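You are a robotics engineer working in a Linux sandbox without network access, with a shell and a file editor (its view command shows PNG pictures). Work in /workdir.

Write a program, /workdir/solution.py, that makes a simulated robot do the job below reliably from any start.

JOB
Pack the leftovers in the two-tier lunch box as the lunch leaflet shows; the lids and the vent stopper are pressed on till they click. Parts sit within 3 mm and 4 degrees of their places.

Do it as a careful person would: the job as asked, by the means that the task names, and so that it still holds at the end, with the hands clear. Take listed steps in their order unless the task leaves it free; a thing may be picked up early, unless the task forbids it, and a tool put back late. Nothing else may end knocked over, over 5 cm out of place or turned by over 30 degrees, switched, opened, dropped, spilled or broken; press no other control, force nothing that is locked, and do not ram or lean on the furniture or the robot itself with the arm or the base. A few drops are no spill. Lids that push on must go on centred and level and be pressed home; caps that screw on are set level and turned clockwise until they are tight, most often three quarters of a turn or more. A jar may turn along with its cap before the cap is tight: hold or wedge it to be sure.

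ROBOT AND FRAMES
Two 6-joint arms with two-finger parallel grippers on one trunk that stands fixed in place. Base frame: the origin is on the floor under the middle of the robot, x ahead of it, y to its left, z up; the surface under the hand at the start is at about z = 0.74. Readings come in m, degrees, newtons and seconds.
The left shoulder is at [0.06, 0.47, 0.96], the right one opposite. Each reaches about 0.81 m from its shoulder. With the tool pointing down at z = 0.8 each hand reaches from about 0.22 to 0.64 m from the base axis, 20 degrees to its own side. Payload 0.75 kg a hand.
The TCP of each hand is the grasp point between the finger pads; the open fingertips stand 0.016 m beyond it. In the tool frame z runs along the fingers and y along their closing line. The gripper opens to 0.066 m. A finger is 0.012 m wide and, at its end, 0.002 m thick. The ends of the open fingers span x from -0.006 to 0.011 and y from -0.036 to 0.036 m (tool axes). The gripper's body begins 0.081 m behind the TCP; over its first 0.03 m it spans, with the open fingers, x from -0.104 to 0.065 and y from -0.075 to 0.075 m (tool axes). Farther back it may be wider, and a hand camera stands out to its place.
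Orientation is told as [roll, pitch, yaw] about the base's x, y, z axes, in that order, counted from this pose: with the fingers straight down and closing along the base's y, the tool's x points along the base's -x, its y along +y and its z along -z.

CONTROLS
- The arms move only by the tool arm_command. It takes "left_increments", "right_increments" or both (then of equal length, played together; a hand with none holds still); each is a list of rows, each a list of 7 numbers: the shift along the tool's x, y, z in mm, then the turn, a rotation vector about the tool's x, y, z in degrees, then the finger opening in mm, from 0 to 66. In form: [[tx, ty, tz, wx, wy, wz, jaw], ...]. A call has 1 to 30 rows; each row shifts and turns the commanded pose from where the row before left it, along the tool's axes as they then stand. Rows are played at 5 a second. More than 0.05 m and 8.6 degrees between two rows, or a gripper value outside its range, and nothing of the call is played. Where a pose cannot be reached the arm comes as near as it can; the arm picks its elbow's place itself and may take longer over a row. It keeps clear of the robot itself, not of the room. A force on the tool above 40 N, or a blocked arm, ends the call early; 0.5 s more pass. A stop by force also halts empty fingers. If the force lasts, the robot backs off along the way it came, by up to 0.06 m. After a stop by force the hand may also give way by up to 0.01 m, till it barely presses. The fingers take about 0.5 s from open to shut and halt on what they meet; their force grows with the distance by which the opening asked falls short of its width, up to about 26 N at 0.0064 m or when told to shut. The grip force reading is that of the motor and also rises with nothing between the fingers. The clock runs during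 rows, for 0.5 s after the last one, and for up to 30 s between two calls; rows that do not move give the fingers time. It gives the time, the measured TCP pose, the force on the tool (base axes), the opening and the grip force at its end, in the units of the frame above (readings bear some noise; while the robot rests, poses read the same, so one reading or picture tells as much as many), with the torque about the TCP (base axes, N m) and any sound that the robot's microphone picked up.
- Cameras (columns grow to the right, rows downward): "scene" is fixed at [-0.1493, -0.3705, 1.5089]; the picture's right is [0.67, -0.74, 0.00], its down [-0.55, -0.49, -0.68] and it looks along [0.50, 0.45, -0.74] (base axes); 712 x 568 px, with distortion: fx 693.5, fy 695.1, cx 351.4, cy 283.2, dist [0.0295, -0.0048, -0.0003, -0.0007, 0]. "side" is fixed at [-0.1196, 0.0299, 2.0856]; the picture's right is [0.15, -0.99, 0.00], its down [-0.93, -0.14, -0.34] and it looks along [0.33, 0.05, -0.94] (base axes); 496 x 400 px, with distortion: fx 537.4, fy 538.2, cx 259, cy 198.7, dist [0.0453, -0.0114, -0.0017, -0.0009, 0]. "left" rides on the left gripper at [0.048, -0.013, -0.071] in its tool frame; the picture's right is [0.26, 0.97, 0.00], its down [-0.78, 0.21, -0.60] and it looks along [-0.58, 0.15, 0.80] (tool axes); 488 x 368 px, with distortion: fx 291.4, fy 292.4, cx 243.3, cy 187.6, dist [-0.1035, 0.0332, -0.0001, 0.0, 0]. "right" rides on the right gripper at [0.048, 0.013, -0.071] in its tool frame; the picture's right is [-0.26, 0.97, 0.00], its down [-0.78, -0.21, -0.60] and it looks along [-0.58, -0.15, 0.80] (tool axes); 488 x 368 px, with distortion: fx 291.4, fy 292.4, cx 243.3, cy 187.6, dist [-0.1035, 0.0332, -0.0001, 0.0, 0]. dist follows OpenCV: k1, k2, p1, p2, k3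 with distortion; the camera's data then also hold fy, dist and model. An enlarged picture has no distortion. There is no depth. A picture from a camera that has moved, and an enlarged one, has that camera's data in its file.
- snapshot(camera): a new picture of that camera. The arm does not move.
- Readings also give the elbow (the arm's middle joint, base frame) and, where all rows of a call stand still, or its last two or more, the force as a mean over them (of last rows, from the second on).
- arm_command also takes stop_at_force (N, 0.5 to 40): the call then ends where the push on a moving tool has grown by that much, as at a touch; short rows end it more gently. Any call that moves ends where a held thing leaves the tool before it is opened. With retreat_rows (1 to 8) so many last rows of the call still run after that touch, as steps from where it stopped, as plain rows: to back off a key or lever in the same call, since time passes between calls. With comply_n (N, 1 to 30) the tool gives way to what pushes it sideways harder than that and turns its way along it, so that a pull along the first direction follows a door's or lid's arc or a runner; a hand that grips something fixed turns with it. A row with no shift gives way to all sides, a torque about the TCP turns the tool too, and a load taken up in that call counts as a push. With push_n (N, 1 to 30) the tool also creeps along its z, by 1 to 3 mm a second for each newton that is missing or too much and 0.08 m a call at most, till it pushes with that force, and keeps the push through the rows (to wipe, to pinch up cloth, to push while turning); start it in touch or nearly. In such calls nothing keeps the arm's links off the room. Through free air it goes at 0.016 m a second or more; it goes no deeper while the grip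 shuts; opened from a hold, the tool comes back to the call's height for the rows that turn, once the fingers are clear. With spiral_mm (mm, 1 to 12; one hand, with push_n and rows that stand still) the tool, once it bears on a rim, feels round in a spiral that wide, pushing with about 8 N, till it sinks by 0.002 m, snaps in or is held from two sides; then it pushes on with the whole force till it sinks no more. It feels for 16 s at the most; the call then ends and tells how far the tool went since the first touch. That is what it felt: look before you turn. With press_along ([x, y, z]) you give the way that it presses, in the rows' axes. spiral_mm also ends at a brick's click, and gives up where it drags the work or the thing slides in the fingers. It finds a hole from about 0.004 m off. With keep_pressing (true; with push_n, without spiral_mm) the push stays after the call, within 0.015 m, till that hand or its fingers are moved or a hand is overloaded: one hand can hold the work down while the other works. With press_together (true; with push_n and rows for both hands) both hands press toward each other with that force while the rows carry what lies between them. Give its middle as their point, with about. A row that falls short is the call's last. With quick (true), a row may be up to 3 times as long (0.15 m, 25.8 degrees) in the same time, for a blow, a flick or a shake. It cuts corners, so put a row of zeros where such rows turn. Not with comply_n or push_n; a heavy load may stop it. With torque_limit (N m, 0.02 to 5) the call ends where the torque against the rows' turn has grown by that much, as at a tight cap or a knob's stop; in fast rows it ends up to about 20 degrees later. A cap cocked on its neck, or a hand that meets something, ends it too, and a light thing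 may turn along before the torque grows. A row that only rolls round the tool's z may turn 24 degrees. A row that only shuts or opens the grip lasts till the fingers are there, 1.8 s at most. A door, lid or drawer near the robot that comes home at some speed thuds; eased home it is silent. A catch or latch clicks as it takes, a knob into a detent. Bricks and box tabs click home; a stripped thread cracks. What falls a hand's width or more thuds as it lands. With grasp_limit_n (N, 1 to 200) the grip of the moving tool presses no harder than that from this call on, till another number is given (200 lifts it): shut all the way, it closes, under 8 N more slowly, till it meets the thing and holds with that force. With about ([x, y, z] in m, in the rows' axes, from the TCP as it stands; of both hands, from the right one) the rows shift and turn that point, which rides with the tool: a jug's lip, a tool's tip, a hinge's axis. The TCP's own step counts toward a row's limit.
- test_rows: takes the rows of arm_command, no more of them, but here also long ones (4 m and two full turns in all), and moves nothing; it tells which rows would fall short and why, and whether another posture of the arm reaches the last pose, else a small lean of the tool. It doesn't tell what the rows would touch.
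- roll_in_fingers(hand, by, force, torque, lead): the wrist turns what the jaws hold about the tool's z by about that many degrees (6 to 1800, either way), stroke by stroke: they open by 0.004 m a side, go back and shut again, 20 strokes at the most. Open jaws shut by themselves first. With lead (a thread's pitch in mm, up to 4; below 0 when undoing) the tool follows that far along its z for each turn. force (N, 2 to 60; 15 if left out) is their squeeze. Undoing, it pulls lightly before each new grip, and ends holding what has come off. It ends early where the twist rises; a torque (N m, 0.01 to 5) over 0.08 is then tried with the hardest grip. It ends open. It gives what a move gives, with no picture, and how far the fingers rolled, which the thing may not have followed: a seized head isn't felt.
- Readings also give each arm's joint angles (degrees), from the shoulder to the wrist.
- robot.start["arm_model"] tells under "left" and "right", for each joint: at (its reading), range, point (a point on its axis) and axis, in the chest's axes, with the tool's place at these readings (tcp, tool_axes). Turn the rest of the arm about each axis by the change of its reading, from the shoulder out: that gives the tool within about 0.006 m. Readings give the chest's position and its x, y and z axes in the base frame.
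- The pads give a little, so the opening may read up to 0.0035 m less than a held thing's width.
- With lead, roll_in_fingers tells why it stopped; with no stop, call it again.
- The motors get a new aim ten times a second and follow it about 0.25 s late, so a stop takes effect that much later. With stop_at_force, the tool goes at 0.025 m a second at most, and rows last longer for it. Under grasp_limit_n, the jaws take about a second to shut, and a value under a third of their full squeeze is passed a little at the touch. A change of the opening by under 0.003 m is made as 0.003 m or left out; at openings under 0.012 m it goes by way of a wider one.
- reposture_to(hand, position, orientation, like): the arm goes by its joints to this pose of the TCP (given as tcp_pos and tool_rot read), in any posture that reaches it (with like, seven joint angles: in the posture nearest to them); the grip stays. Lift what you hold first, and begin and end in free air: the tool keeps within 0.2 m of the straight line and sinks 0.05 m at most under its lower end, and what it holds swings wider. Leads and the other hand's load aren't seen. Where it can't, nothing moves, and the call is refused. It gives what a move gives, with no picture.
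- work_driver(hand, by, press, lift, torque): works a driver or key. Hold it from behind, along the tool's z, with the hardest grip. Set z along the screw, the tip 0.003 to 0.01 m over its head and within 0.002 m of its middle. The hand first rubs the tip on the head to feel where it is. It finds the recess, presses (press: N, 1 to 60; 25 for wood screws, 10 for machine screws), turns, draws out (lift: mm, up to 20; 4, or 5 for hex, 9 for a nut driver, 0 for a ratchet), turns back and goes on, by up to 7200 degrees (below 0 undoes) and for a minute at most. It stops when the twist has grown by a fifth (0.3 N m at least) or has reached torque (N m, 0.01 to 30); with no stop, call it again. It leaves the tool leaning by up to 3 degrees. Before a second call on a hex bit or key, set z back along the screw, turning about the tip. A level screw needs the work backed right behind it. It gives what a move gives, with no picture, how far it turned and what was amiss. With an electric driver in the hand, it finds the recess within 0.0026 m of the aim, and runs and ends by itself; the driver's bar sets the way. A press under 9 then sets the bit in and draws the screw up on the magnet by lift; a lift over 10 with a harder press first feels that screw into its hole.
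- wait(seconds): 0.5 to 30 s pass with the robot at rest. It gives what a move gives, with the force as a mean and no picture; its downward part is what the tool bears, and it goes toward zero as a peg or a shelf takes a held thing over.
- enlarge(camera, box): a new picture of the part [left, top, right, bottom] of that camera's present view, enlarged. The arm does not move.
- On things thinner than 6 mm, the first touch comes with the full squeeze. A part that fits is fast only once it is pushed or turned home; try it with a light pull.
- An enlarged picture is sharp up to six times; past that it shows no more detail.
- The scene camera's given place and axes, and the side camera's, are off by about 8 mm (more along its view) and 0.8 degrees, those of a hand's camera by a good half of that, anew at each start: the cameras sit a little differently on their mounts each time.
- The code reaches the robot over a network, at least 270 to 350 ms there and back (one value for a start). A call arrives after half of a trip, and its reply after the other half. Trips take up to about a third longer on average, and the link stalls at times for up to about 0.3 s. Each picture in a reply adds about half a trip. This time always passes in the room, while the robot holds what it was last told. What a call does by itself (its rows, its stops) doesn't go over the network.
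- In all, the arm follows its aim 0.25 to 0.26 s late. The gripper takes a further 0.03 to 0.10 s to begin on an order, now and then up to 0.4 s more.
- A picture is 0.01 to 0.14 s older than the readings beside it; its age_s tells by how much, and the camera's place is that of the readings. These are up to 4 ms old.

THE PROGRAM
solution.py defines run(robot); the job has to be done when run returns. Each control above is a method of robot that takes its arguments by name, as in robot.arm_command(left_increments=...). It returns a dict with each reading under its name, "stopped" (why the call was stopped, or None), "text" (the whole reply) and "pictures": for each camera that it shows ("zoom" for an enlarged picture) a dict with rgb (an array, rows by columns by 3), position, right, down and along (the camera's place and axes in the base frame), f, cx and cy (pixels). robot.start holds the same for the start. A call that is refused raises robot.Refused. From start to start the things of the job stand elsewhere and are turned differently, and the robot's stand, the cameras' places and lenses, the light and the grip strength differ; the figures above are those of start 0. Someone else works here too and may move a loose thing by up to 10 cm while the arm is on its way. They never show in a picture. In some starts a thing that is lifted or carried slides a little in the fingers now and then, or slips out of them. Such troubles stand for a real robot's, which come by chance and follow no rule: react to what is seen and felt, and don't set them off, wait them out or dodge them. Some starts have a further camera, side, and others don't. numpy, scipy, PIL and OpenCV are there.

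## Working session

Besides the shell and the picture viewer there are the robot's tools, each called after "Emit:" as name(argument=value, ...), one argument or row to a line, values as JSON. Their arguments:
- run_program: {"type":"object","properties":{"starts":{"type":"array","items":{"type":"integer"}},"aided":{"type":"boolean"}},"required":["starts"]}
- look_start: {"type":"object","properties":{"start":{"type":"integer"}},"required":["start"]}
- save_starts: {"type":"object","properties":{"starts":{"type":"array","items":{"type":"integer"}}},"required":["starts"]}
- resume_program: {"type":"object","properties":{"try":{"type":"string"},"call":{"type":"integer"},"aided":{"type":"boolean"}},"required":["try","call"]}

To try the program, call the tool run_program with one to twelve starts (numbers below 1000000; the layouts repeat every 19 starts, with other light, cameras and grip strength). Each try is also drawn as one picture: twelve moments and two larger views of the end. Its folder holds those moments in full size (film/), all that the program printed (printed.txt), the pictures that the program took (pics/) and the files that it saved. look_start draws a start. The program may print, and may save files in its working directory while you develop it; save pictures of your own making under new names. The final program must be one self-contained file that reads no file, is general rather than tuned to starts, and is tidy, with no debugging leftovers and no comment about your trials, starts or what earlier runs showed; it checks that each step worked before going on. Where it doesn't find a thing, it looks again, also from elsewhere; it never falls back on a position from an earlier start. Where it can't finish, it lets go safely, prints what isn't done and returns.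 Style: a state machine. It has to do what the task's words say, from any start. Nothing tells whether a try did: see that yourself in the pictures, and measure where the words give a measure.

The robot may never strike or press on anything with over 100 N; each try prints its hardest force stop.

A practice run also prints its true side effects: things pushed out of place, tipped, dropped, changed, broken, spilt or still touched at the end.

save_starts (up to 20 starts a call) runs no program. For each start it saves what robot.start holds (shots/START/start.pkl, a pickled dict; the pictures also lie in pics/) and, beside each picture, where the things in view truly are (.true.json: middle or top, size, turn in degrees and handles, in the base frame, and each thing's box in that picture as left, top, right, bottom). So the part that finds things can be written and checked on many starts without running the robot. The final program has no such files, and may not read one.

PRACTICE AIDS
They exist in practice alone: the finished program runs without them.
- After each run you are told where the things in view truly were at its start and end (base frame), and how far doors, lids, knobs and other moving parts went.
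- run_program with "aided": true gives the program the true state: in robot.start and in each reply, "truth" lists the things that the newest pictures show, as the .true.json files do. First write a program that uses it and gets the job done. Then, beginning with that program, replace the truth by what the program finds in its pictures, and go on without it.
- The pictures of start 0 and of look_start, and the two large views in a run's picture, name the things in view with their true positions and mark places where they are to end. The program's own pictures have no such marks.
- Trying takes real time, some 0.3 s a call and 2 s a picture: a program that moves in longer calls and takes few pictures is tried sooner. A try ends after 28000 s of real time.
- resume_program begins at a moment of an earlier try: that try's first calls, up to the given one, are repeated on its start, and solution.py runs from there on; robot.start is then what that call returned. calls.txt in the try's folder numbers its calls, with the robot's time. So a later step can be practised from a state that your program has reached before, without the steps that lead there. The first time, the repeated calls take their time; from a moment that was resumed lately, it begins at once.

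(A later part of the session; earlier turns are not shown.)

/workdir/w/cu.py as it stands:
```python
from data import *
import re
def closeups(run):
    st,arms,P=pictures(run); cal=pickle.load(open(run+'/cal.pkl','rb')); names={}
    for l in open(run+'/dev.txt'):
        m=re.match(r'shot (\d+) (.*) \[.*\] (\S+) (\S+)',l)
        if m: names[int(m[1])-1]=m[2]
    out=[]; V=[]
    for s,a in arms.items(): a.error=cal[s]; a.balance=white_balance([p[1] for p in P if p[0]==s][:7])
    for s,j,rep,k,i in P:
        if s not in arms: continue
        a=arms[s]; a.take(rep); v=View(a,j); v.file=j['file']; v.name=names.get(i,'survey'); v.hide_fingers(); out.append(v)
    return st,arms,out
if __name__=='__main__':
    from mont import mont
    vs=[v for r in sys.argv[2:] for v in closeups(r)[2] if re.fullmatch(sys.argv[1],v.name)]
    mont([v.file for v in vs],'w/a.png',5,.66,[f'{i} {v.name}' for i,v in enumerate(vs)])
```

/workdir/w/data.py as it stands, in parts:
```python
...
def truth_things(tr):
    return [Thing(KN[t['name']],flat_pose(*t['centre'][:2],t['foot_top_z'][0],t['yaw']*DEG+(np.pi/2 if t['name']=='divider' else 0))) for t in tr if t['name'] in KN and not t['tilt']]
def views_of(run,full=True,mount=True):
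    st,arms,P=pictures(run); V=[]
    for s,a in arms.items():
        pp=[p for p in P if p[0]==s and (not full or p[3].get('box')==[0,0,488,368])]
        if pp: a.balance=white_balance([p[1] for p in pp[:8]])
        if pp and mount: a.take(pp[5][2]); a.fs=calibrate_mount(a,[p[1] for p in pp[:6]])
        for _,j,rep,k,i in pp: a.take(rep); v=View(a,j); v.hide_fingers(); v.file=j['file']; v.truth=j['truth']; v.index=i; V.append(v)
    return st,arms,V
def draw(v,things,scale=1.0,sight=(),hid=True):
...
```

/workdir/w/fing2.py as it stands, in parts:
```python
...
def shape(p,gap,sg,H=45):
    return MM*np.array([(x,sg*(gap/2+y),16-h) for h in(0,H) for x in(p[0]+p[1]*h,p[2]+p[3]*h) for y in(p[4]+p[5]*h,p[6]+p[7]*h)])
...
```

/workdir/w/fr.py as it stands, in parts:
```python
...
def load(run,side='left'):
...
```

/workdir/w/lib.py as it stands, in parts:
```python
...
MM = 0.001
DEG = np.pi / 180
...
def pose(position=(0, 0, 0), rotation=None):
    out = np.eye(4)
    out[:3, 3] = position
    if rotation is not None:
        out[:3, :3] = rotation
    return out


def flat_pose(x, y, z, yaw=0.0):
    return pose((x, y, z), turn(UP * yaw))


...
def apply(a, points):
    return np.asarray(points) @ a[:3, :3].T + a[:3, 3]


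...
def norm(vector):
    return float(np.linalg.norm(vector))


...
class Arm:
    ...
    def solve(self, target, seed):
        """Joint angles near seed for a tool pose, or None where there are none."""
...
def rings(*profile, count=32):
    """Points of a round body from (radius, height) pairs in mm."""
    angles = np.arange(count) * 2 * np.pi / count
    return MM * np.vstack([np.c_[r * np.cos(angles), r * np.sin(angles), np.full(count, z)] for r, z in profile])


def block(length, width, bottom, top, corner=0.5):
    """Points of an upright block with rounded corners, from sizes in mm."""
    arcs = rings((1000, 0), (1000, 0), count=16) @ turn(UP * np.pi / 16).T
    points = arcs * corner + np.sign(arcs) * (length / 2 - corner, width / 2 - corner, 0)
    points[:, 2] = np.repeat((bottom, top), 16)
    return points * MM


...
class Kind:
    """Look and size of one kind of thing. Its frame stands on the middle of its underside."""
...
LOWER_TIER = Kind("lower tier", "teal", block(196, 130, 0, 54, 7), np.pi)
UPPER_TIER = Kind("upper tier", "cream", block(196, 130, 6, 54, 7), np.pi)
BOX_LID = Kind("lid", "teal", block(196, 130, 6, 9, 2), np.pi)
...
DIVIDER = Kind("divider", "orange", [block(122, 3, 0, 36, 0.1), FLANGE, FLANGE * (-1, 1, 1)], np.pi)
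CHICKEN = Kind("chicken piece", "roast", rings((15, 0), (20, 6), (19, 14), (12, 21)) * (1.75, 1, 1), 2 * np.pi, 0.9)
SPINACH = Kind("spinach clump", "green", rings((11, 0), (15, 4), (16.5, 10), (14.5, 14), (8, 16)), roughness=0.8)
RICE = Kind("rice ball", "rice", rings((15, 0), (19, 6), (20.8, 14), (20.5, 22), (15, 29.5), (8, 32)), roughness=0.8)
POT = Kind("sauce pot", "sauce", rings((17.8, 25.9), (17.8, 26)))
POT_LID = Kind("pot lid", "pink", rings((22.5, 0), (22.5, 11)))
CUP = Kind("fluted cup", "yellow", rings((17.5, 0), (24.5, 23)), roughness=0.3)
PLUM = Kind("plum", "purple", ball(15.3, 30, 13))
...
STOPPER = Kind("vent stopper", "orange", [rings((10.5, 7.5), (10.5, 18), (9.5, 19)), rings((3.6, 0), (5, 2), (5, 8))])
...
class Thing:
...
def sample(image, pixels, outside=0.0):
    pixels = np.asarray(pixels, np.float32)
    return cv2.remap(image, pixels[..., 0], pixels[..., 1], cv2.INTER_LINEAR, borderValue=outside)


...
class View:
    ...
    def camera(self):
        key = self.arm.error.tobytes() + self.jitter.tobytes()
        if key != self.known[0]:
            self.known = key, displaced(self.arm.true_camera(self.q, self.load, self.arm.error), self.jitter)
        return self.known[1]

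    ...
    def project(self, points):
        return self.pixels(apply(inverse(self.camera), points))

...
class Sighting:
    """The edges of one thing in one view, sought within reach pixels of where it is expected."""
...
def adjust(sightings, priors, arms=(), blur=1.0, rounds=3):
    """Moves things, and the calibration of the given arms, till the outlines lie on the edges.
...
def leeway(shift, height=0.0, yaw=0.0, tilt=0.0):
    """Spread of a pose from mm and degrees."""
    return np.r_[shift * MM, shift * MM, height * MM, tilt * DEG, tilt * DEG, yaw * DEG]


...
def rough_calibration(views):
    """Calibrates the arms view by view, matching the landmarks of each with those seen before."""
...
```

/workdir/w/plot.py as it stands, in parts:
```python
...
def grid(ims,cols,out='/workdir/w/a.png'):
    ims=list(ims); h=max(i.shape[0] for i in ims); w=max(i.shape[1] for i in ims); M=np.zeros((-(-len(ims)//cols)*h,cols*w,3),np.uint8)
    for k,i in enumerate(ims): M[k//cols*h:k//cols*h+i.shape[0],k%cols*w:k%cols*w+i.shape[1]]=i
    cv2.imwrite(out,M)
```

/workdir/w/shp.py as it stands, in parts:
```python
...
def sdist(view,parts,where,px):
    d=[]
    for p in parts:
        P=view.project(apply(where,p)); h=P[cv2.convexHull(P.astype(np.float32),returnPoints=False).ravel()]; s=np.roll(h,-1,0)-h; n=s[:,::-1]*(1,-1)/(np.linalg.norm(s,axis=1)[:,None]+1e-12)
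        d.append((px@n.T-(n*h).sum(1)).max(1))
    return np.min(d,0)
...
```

View /workdir/w/a.png

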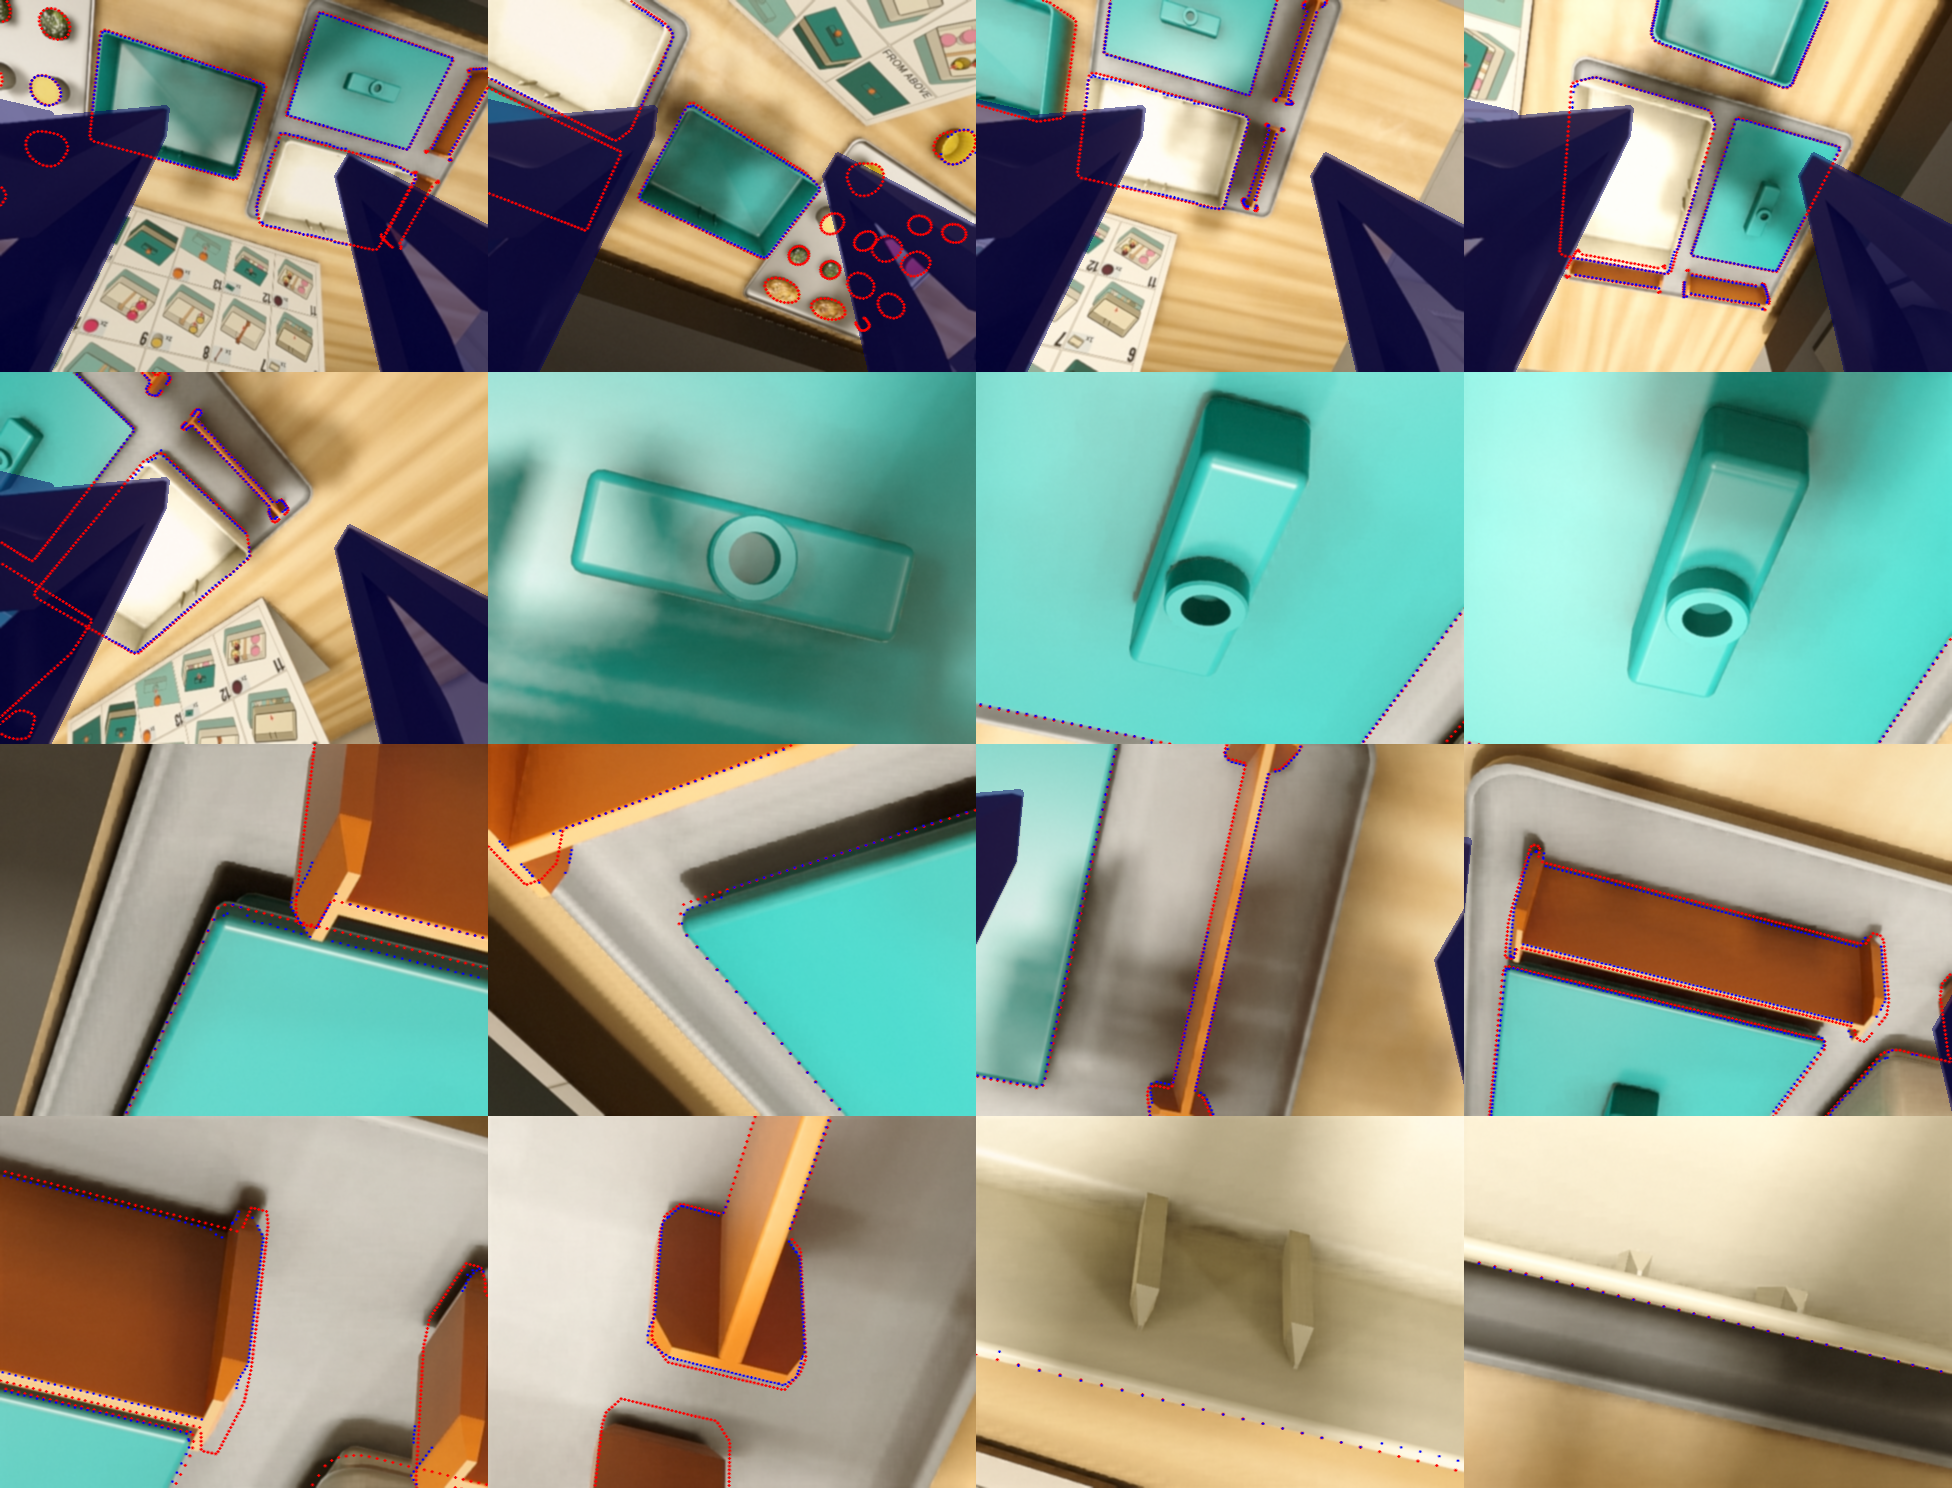

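```bash
cd /workdir && cat > w/t5.py <<'E'
from shp import *
run=sys.argv[1]; st,arms,V=closeups(run); V=[v for v in V if v.rgb.std()>.08]; T=truth_things(st['truth']); cal=pickle.load(open(run+'/cal2.pkl','rb'))
for s in arms: arms[s].error=cal[s]
pri={t:(t.pose.copy(),np.r_[.3*MM,.3*MM,0,0,0,.3*DEG]) for t in T}
for k,p in ((STOPPER,(.232,-.2445,0)),(POT_LID,(.384,-.172,0)),(POT_LID,(.384,-.244,0)),(BOX_LID,(.27,.37,np.pi/2))):
    t=Thing(k,flat_pose(p[0],p[1],.744,p[2])); T.append(t); pri[t]=(t.pose.copy(),leeway(1,0,1))
for a in arms.values(): a.expected[10:]=a.error[10:]; a.spread[10:]=leeway(.2,.3,.15,.1)
tier=lambda L,W,l,w,b,H,c:[np.vstack([block(L,W,H-.01,H,c),block(l,w,b,b+.01,c)])]
M={LOWER_TIER:[tier,[196,130,196,130,0,54,7],[2,2,3,3,1,1,2]],UPPER_TIER:[tier,[196,130,196,130,6,54,7],[2,2,3,3,1,1,2]],DIVIDER:[divider,[123,20,36,3,2.5,2.2,4.5],[2,1,2,1,1,1,2]],BOX_LID:[lambda L,W,b,H,c:[block(L,W,b,H,c)],[196,130,8,11,2],[2,2,3,3,1]]}
for it,reach in enumerate((6,5,4,4,3,3,3)):
    S=[Sighting(v,t,int(reach*max(1,(v.focus/270)**.7))) for v in V for t in T if t.kind not in (RICE,CHICKEN,SPINACH) and (t.kind is not CUP or v.name=='survey')]; S=[s for s in S if len(s.points)>15 and len(s.points)>.4*s.visible]
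    adjust(S,pri,list(arms.values()),blur=reach/3)
    for k,(mk,th,sig) in M.items():
        SS=[s for s in S if s.thing.kind is k]; E=[]
        for s in SS:
            px=s.view.project(apply(s.thing.pose,s.points)); E.append(px+s.normals*(s.offsets-(px*s.normals).sum(1))[:,None])
        def f(x):
            P=mk(*(th+x*np.array(sig))); r=np.concatenate([sdist(s.view,P,s.thing.pose,e)/max(1,s.view.focus/600) for s,e in zip(SS,E)])
            return np.r_[np.sign(r)*np.sqrt(np.log1p((r/.7)**2))*.5,x]
        th=M[k][1]=th+least_squares(f,np.zeros(len(th)),max_nfev=8).x*np.array(sig); k.parts=mk(*th)
        if it in(0,3,6): print(it,k.name,th)
for a in arms.values(): print(a.side,a.error[:6]/DEG,a.error[6:10]/DEG,a.error[10:13]*1e3,a.error[13:]/DEG)
print([(v.name[:5],round(norm(v.jitter[:3])*1e3,1),round(norm(v.jitter[3:])/DEG,2)) for v in V if v.arm.side=='left' and v.jitter.any()],T[-1].pose[:3,3])
pickle.dump({s:a.error for s,a in arms.items()},open(run+'/cal3.pkl','wb'))
pickle.dump({v.file:v.jitter for v in V},open(run+'/jit.pkl','wb'))
grid([draw(v,T,1,S) for v in V if v.name[:3] in('div','lid','upf')][3:],4)
E
python3 w/t5.py runs/014_start0
```

```text
0 lower tier [194.05 128.38 193.84 123.49   0.31  53.7    7.04]
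0 upper tier [195.43 127.64 196.51 130.09   6.49  53.64   5.56]
0 divider [121.29  19.73  36.12   2.23   1.9    2.31   5.57]
0 lid [196.17 129.73   9.01   9.     2.28]
3 lower tier [193.7  128.13 194.13 121.38   1.28  53.76   6.89]
3 upper tier [195.47 127.09 196.52 130.47   7.5   53.15   5.25]
3 divider [120.36  19.77  34.64   2.57   1.81   1.34   6.13]
3 lid [195.71 129.32   9.37   9.42   2.45]
6 lower tier [193.35 127.86 194.41 120.98   2.21  53.83   6.72]
6 upper tier [195.57 127.14 196.93 130.9    8.39  52.67   6.07]
6 divider [120.55  19.63  33.45   2.81   2.57   1.04   4.82]
6 lid [194.95 128.95   9.07   9.91   2.22]
left [-0.18 -0.56  0.69  1.05 -0.92  0.52] [ 0.04 -0.02  0.91  0.15] [-4.79 -0.85  0.18] [-0.34  0.33 -0.07]
right [-1.13 -0.04 -0.33  2.35  0.97 -0.6 ] [-0.   -0.15 -0.13  0.26] [-1.96  4.68  5.45] [-0.55 -0.28  0.52]
[('surve', 0.5, 0.1), ('surve', 0.4, 0.11), ('surve', 0.4, 0.08), ('surve', 0.4, 0.08), ('surve', 0.5, 0.11), ('surve', 0.2, 0.07), ('surve', 0.3, 0.06), ('surve', 0.6, 0.11), ('lid', 0.1, 0.03), ('lid', 0.2, 0.05), ('lidco', 0.8, 0.14), ('lidco', 0.9, 0.09), ('div', 0.5, 0.05), ('div', 0.5, 0.1), ('diven', 1.0, 0.15), ('diven', 0.6, 0.12), ('uprib', 0.0, 0.01), ('uprib', 0.5, 0.1), ('upfoo', 0.2, 0.06), ('lorib', 0.1, 0.02), ('surve', 0.2, 0.08), ('surve', 0.7, 0.17), ('surve', 0.3, 0.06)] [0.27 0.37 0.74]
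```

View /workdir/w/a.png

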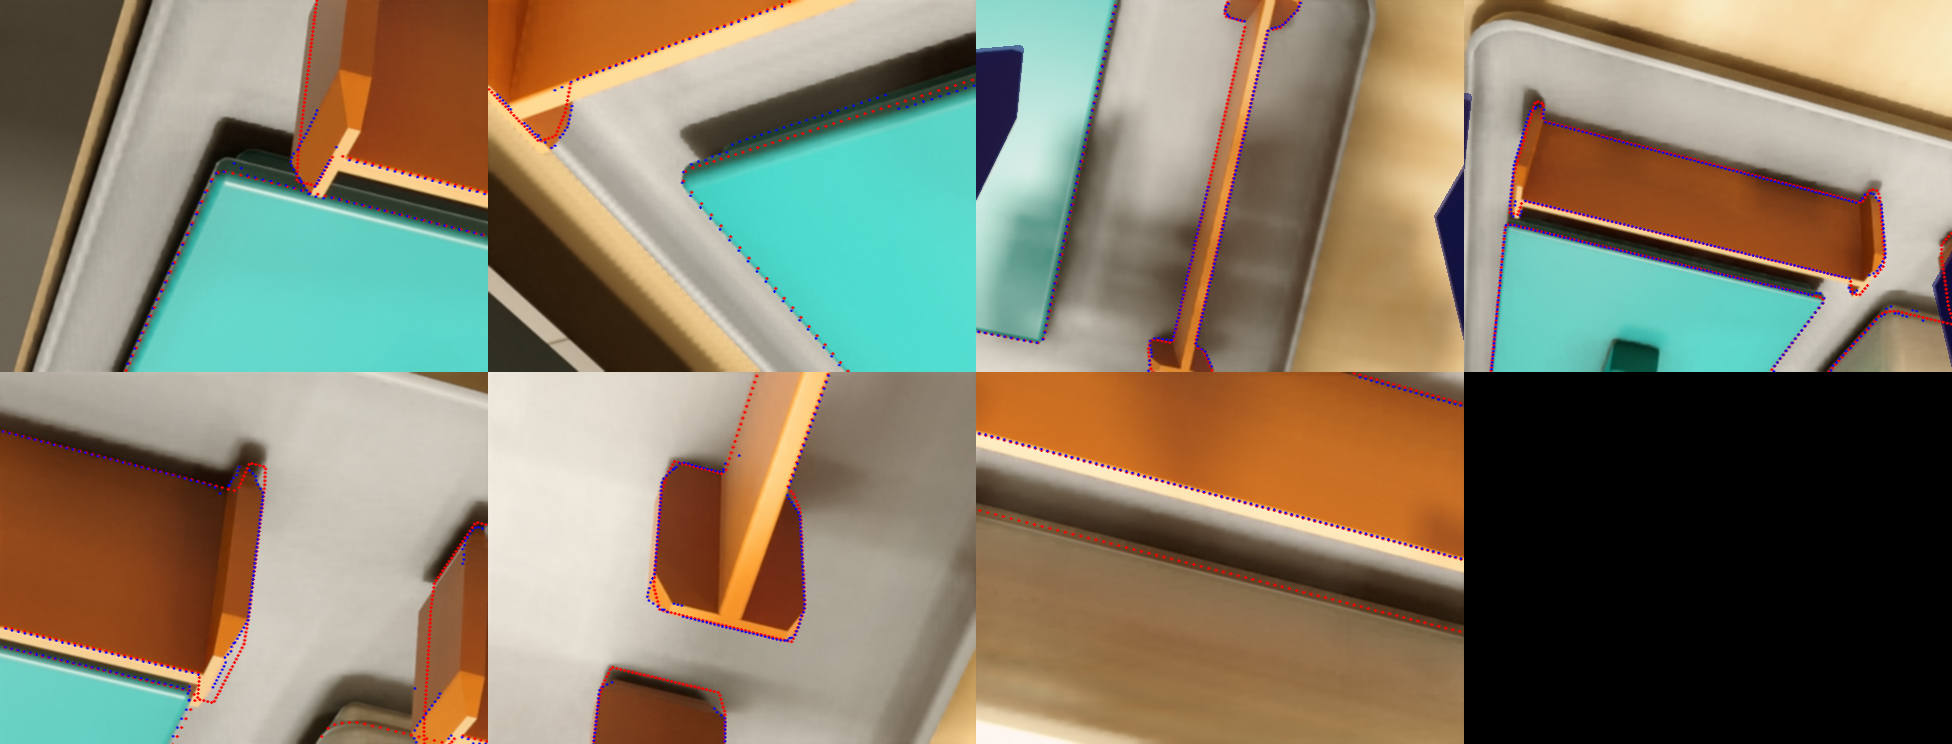

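```bash
cd /workdir && cat > w/t6.py <<'E'
from shp import *
run='runs/014_start0'; st,arms,V=closeups(run); cal=pickle.load(open(run+'/cal2.pkl','rb'))
for s in arms: arms[s].error=cal[s]
def wire(v,curves,where,scale=1.3):
    im=draw(v,[],scale,hid=False)
    for c in curves:
        p=v.project(apply(where,np.array(c)*MM)); cv2.polylines(im,[(((p+.5)*scale-.5)*8).round().astype(np.int32)],True,(0,0,255),1,cv2.LINE_AA,3)
    return im
circ=lambda r,z:rings((r,z),count=48)/MM
rect=lambda L,W,z:[(L/2,W/2,z),(-L/2,W/2,z),(-L/2,-W/2,z),(L/2,-W/2,z)]
def tri(vs,pxs):
    A=np.zeros((3,3));b=np.zeros(3)
    for v,p in zip(vs,pxs):
        d=v.camera[:3,:3]@np.r_[(np.array(p)-v.middle)/v.focus,1]; d/=norm(d); M=np.eye(3)-np.outer(d,d); A+=M; b+=M@v.camera[:3,3]
    return np.linalg.solve(A,b)
if __name__=='__main__':
    L=[v for v in V if v.name=='lid']; c=tri(L,[(265,186),(229,236),(244,246)]); print(c*1e3,[v.project(c) for v in L])
    w=flat_pose(c[0],c[1],.744,np.pi/2); zc=(c[2]-.744)*1e3
    ims=[wire(v,[circ(8.5,zc),circ(5.1,zc),circ(8.5,zc-6),rect(64,20,zc-6),rect(64,20,zc-20)],w) for v in L]
    T=truth_things(st['truth'])
    for n,k in (('uprib',UPPER_TIER),('lorib',LOWER_TIER)):
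        t=[t for t in T if t.kind is k][0]
        for v in V:
            if v.name==n: ims.append(wire(v,[rect(196,130,54),rect(191,125,54),rect(191,125,2.5)]+[[(s*11,59.5,2.5),(s*11,59.5,32),(s*12.5,62.5,38),(s*14,59.5,32),(s*14,59.5,2.5)] for s in(1,-1)],t.pose))
    grid(ims,3)
E
python3 w/t6.py
```

```text
[269.88 369.91 780.49] [array([263.22, 186.67]), array([229.7, 235. ]), array([245.16, 247.63])]
```

View /workdir/w/a.png

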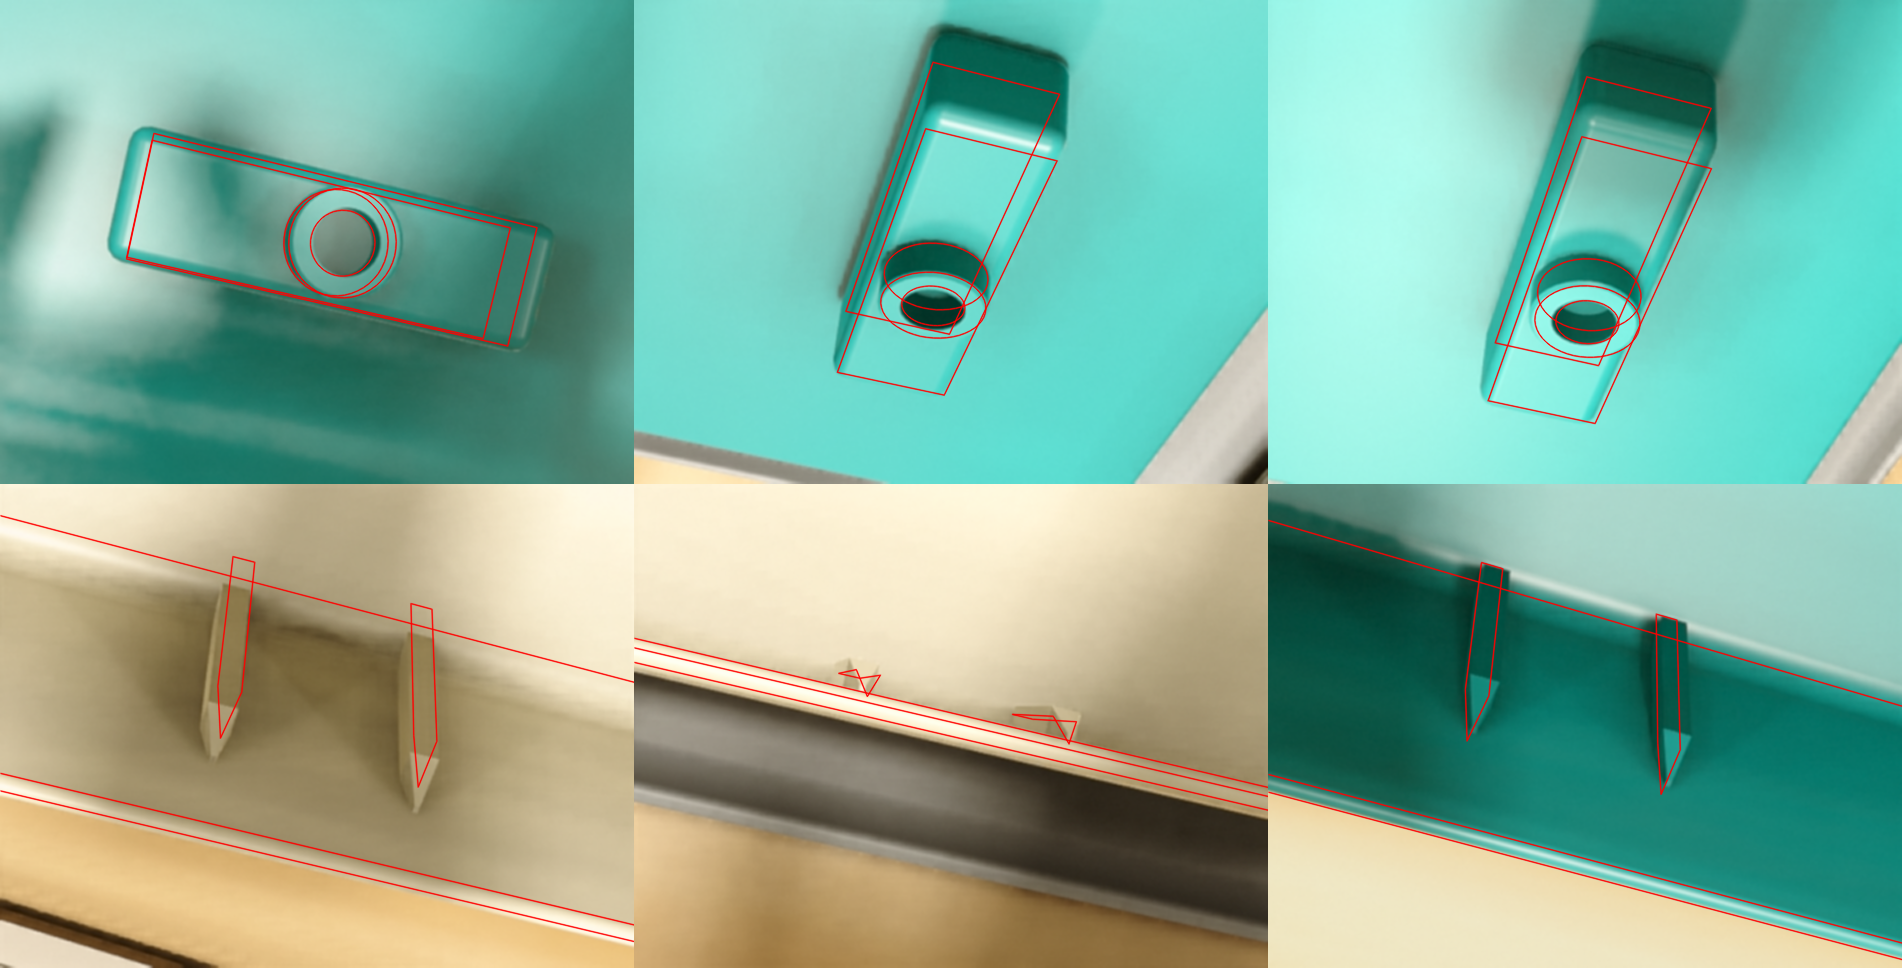

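```bash
cd /workdir
cat > w/t7.py <<'E'
from t6 import *
vs=[v for v in V if v.name=='survey']
ims=[]
for i in (1,5,10,11,14,15,16,17):
    im=draw(vs[i],[],1,hid=False); cv2.putText(im,str(i),(3,15),0,.6,(0,0,255),2); ims.append(im)
grid(ims,4)
E
python3 w/t7.py
```

```text
(no output)
```

View /workdir/w/a.png

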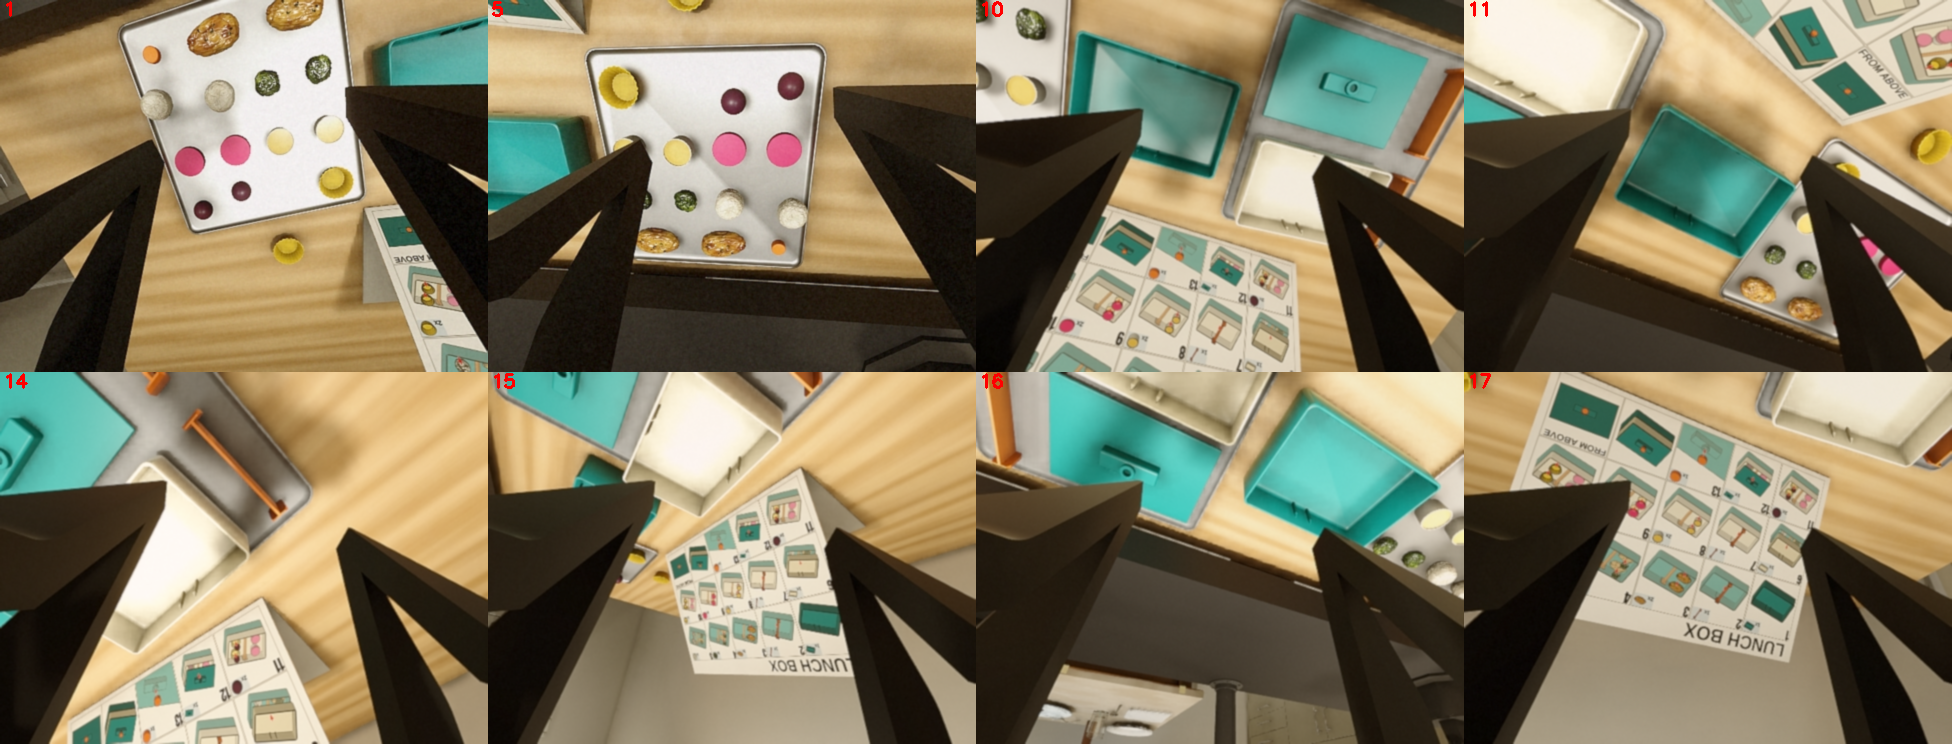

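```bash
cd /workdir && cat > w/t8.py <<'E'
from t6 import *
vs=[v for v in V if v.name=='survey']
def onz(i,p,z):
    v=vs[i]; d=v.camera[:3,:3]@np.r_[(np.array(p)-v.middle)/v.focus,1]; return v.camera[:3,3]+d*(z-v.camera[2,3])/d[2]
BL=tri([vs[10],vs[14],vs[15],vs[17]],[(320,263),(262,226),(313,96),(366,106)]); BR=tri([vs[1],vs[5],vs[11]],[(364,209),(95,33),(382,123)]); print('bottom corners',BL,BR)
print('base back',onz(14,(330,298),.741),onz(15,(375,152),.741),onz(1,(363,303),.741))
def ray(i,p): v=vs[i]; d=v.camera[:3,:3]@np.r_[(np.array(p)-v.middle)/v.focus,1]; return v.camera[:3,3],d/norm(d)
e=(BL-BR)/norm(BL-BR)
for i,p,B in ((17,(325,289),BL),(15,(206,301),BR)):
    o,d=ray(i,p); t=(B-o)@e/(d@e); x=o+t*d; print('top',x,norm(x-B),np.degrees(np.arctan2(x[0]-B[0],x[2]-B[2])))
# deck edge: lines in two views
for z in (.80,.84,.86,.88,.9,.92): print(z,[round(onz(i,p,z)[0],3) for i,p in ((5,(240,305)),(5,(300,308)),(11,(130,305)),(11,(200,340)),(16,(250,207)),(16,(330,232)))],'lower edge',[round(onz(i,p,z)[0],3) for i,p in ((5,(240,277)),(11,(200,288)),(16,(250,190)))])
print('table edge',onz(5,(400,286),.74),onz(11,(200,283),.74))
st_=[onz(5,p,.75) for p in ((98,48),(337,45),(314,266))]; print(st_)
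E
python3 w/t8.py
```

```text
bottom corners [0.57 0.42 0.75] [ 0.53 -0.    0.75]
base back [0.77 0.39 0.74] [0.76 0.39 0.74] [ 0.72 -0.02  0.74]
top [0.72 0.4  1.01] 0.29740140953034166 29.93260595597968
top [ 0.67 -0.02  1.  ] 0.2919197678189033 28.980342557166967
0.8 [np.float64(0.153), np.float64(0.155), np.float64(0.14), np.float64(0.115), np.float64(0.164), np.float64(0.166)] lower edge [np.float64(0.209), np.float64(0.21), np.float64(0.201)]
0.84 [np.float64(0.198), np.float64(0.199), np.float64(0.184), np.float64(0.162), np.float64(0.209), np.float64(0.211)] lower edge [np.float64(0.246), np.float64(0.244), np.float64(0.241)]
0.86 [np.float64(0.22), np.float64(0.221), np.float64(0.206), np.float64(0.186), np.float64(0.232), np.float64(0.233)] lower edge [np.float64(0.264), np.float64(0.262), np.float64(0.261)]
0.88 [np.float64(0.243), np.float64(0.244), np.float64(0.228), np.float64(0.209), np.float64(0.254), np.float64(0.256)] lower edge [np.float64(0.283), np.float64(0.279), np.float64(0.281)]
0.9 [np.float64(0.265), np.float64(0.266), np.float64(0.25), np.float64(0.233), np.float64(0.277), np.float64(0.278)] lower edge [np.float64(0.301), np.float64(0.296), np.float64(0.301)]
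0.92 [np.float64(0.287), np.float64(0.288), np.float64(0.272), np.float64(0.256), np.float64(0.299), np.float64(0.3)] lower edge [np.float64(0.32), np.float64(0.313), np.float64(0.32)]
table edge [ 0.15 -0.43  0.74] [0.17 0.09 0.74]
[array([ 0.51, -0.  ,  0.75]), array([ 0.5 , -0.28,  0.75]), array([ 0.19, -0.29,  0.75])]
```

```bash
cd /workdir && python3 - <<'E'
import json,numpy as np
j=json.load(open('start0/pics/000_scene.json')); R=np.c_[j['right'],j['down'],j['along']]; o=np.array(j['position'])
for z in (.76,.78,.8,.82,.84,.86):
    print(z,[np.round((o+(d:=R@np.r_[(p[0]-j['cx'])/j['f'],(p[1]-j['cy'])/j['f'],1])*(z-o[2])/d[2])[:2],3).tolist() for p in ((200,283),(350,401),(500,523))])
import pickle
s=pickle.load(open('shots/0/start.pkl','rb')); print(s['arm_model']['left']['point'])
E
```

```text
0.76 [[0.214, 0.258], [0.211, -0.042], [0.204, -0.274]]
0.78 [[0.204, 0.241], [0.201, -0.051], [0.195, -0.276]]
0.8 [[0.194, 0.224], [0.191, -0.06], [0.185, -0.279]]
0.82 [[0.185, 0.208], [0.182, -0.069], [0.176, -0.281]]
0.84 [[0.175, 0.191], [0.172, -0.077], [0.167, -0.284]]
0.86 [[0.165, 0.174], [0.162, -0.086], [0.157, -0.287]]
[[0.06, 0.47, -0.048], [0.06, 0.47, 0.0], [0.06, 0.47, 0.0], [0.1175, 0.4016, 0.2925], [0.2461, 0.2487, 0.3009], [0.3104, 0.1722, 0.305], [0.3095, 0.1732, 0.2003]]
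```

```bash
cd /workdir
cat > w/boot.py <<'E'
from data import *
def boot(run):
    st,arms,V=views_of(run); rough_calibration(V)
    _,log=pickle.load(open(run+'/log.pkl','rb')); tr={}
    for t in st['truth']+[t for l in log for t in (l[2].get('truth') or [])]: tr[t['name'],tuple(t['centre'])]=t
    T=truth_things(st['truth']); pri={t:(t.pose.copy(),np.r_[.3*MM,.3*MM,0,0,0,.3*DEG]) for t in T}
    for reach in (20,12,8,5,3,3):
        S=[Sighting(v,t,reach) for v in V for t in T if t.kind in (LOWER_TIER,PLUM,SPINACH,CUP) or reach<9 and t.kind in(POT,UPPER_TIER,DIVIDER)]; S=[s for s in S if s.seen>.3 and len(s.points)>.4*s.visible]
        adjust(S,pri,list(arms.values()),blur=reach/3)
    pickle.dump(({s:a.error for s,a in arms.items()},[v.jitter for v in V]),open(run+'/cal.pkl','wb'))
    print(run,len(T),len(S),[round(np.mean([norm(v.jitter[:3]) for v in V if v.arm is a])*1e3,2) for a in arms.values()])
def load(run):
    st,arms,V=views_of(run); cal,J=pickle.load(open(run+'/cal.pkl','rb'))
    for s in arms: arms[s].error=cal[s]
    for v,j in zip(V,J): v.jitter=j
    return st,arms,V,truth_things(st['truth'])
if __name__=='__main__':
    for r in sys.argv[1:]: boot(r)
E
(python3 w/boot.py runs/013_start{0,2,3,4,7} & python3 w/boot.py runs/013_start{9,11,12,16,18}; wait); cat > w/t9.py <<'E'
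from boot import *
ims=[]
for run in sorted(glob.glob('runs/013_*'))[:8]:
    st,arms,V,T=load(run); row=[]
    for k,z,L in ((CHICKEN,10,45),(RICE,17,28),(SPINACH,9,28)):
      for t in [t for t in T if t.kind is k]:
        X,Y=np.meshgrid(np.arange(-L,L,.3),np.arange(25,-25,-.3)); P=apply(t.pose,np.stack([X,Y,X*0+z],-1)*MM); best=None
        for v in V:
            px=v.project(P); d=v.camera[:3,3]-t.pose[:3,3]; sc=d[2]/norm(d)-norm(d)*.3-sample(v.hidden,px,1.).mean()*5
            if best is None or sc>best[0]: best=sc,sample(v.rgb,px)
        im=(best[1][...,::-1]**.8*255).astype(np.uint8).copy(); im[83,::3]=(0,0,255); im[::3,im.shape[1]//2]=(0,0,255); row.append(im)
    ims.append(np.hstack(row))
grid(ims,1)
E
python3 w/t9.py
```

```text
runs/013_start0 16 76 [np.float64(0.37), np.float64(0.16)]
runs/013_start2 15 75 [np.float64(0.42), np.float64(0.48)]
runs/013_start3 16 72 [np.float64(0.31), np.float64(0.25)]
runs/013_start4 16 75 [np.float64(0.6), np.float64(0.3)]
runs/013_start7 16 70 [np.float64(0.57), np.float64(0.3)]
runs/013_start9 16 77 [np.float64(0.35), np.float64(0.52)]
runs/013_start11 16 58 [np.float64(0.31), np.float64(0.58)]
runs/013_start12 16 78 [np.float64(0.53), np.float64(0.35)]
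runs/013_start16 16 72 [np.float64(0.31), np.float64(0.3)]
runs/013_start18 16 71 [np.float64(0.34), np.float64(0.24)]
```

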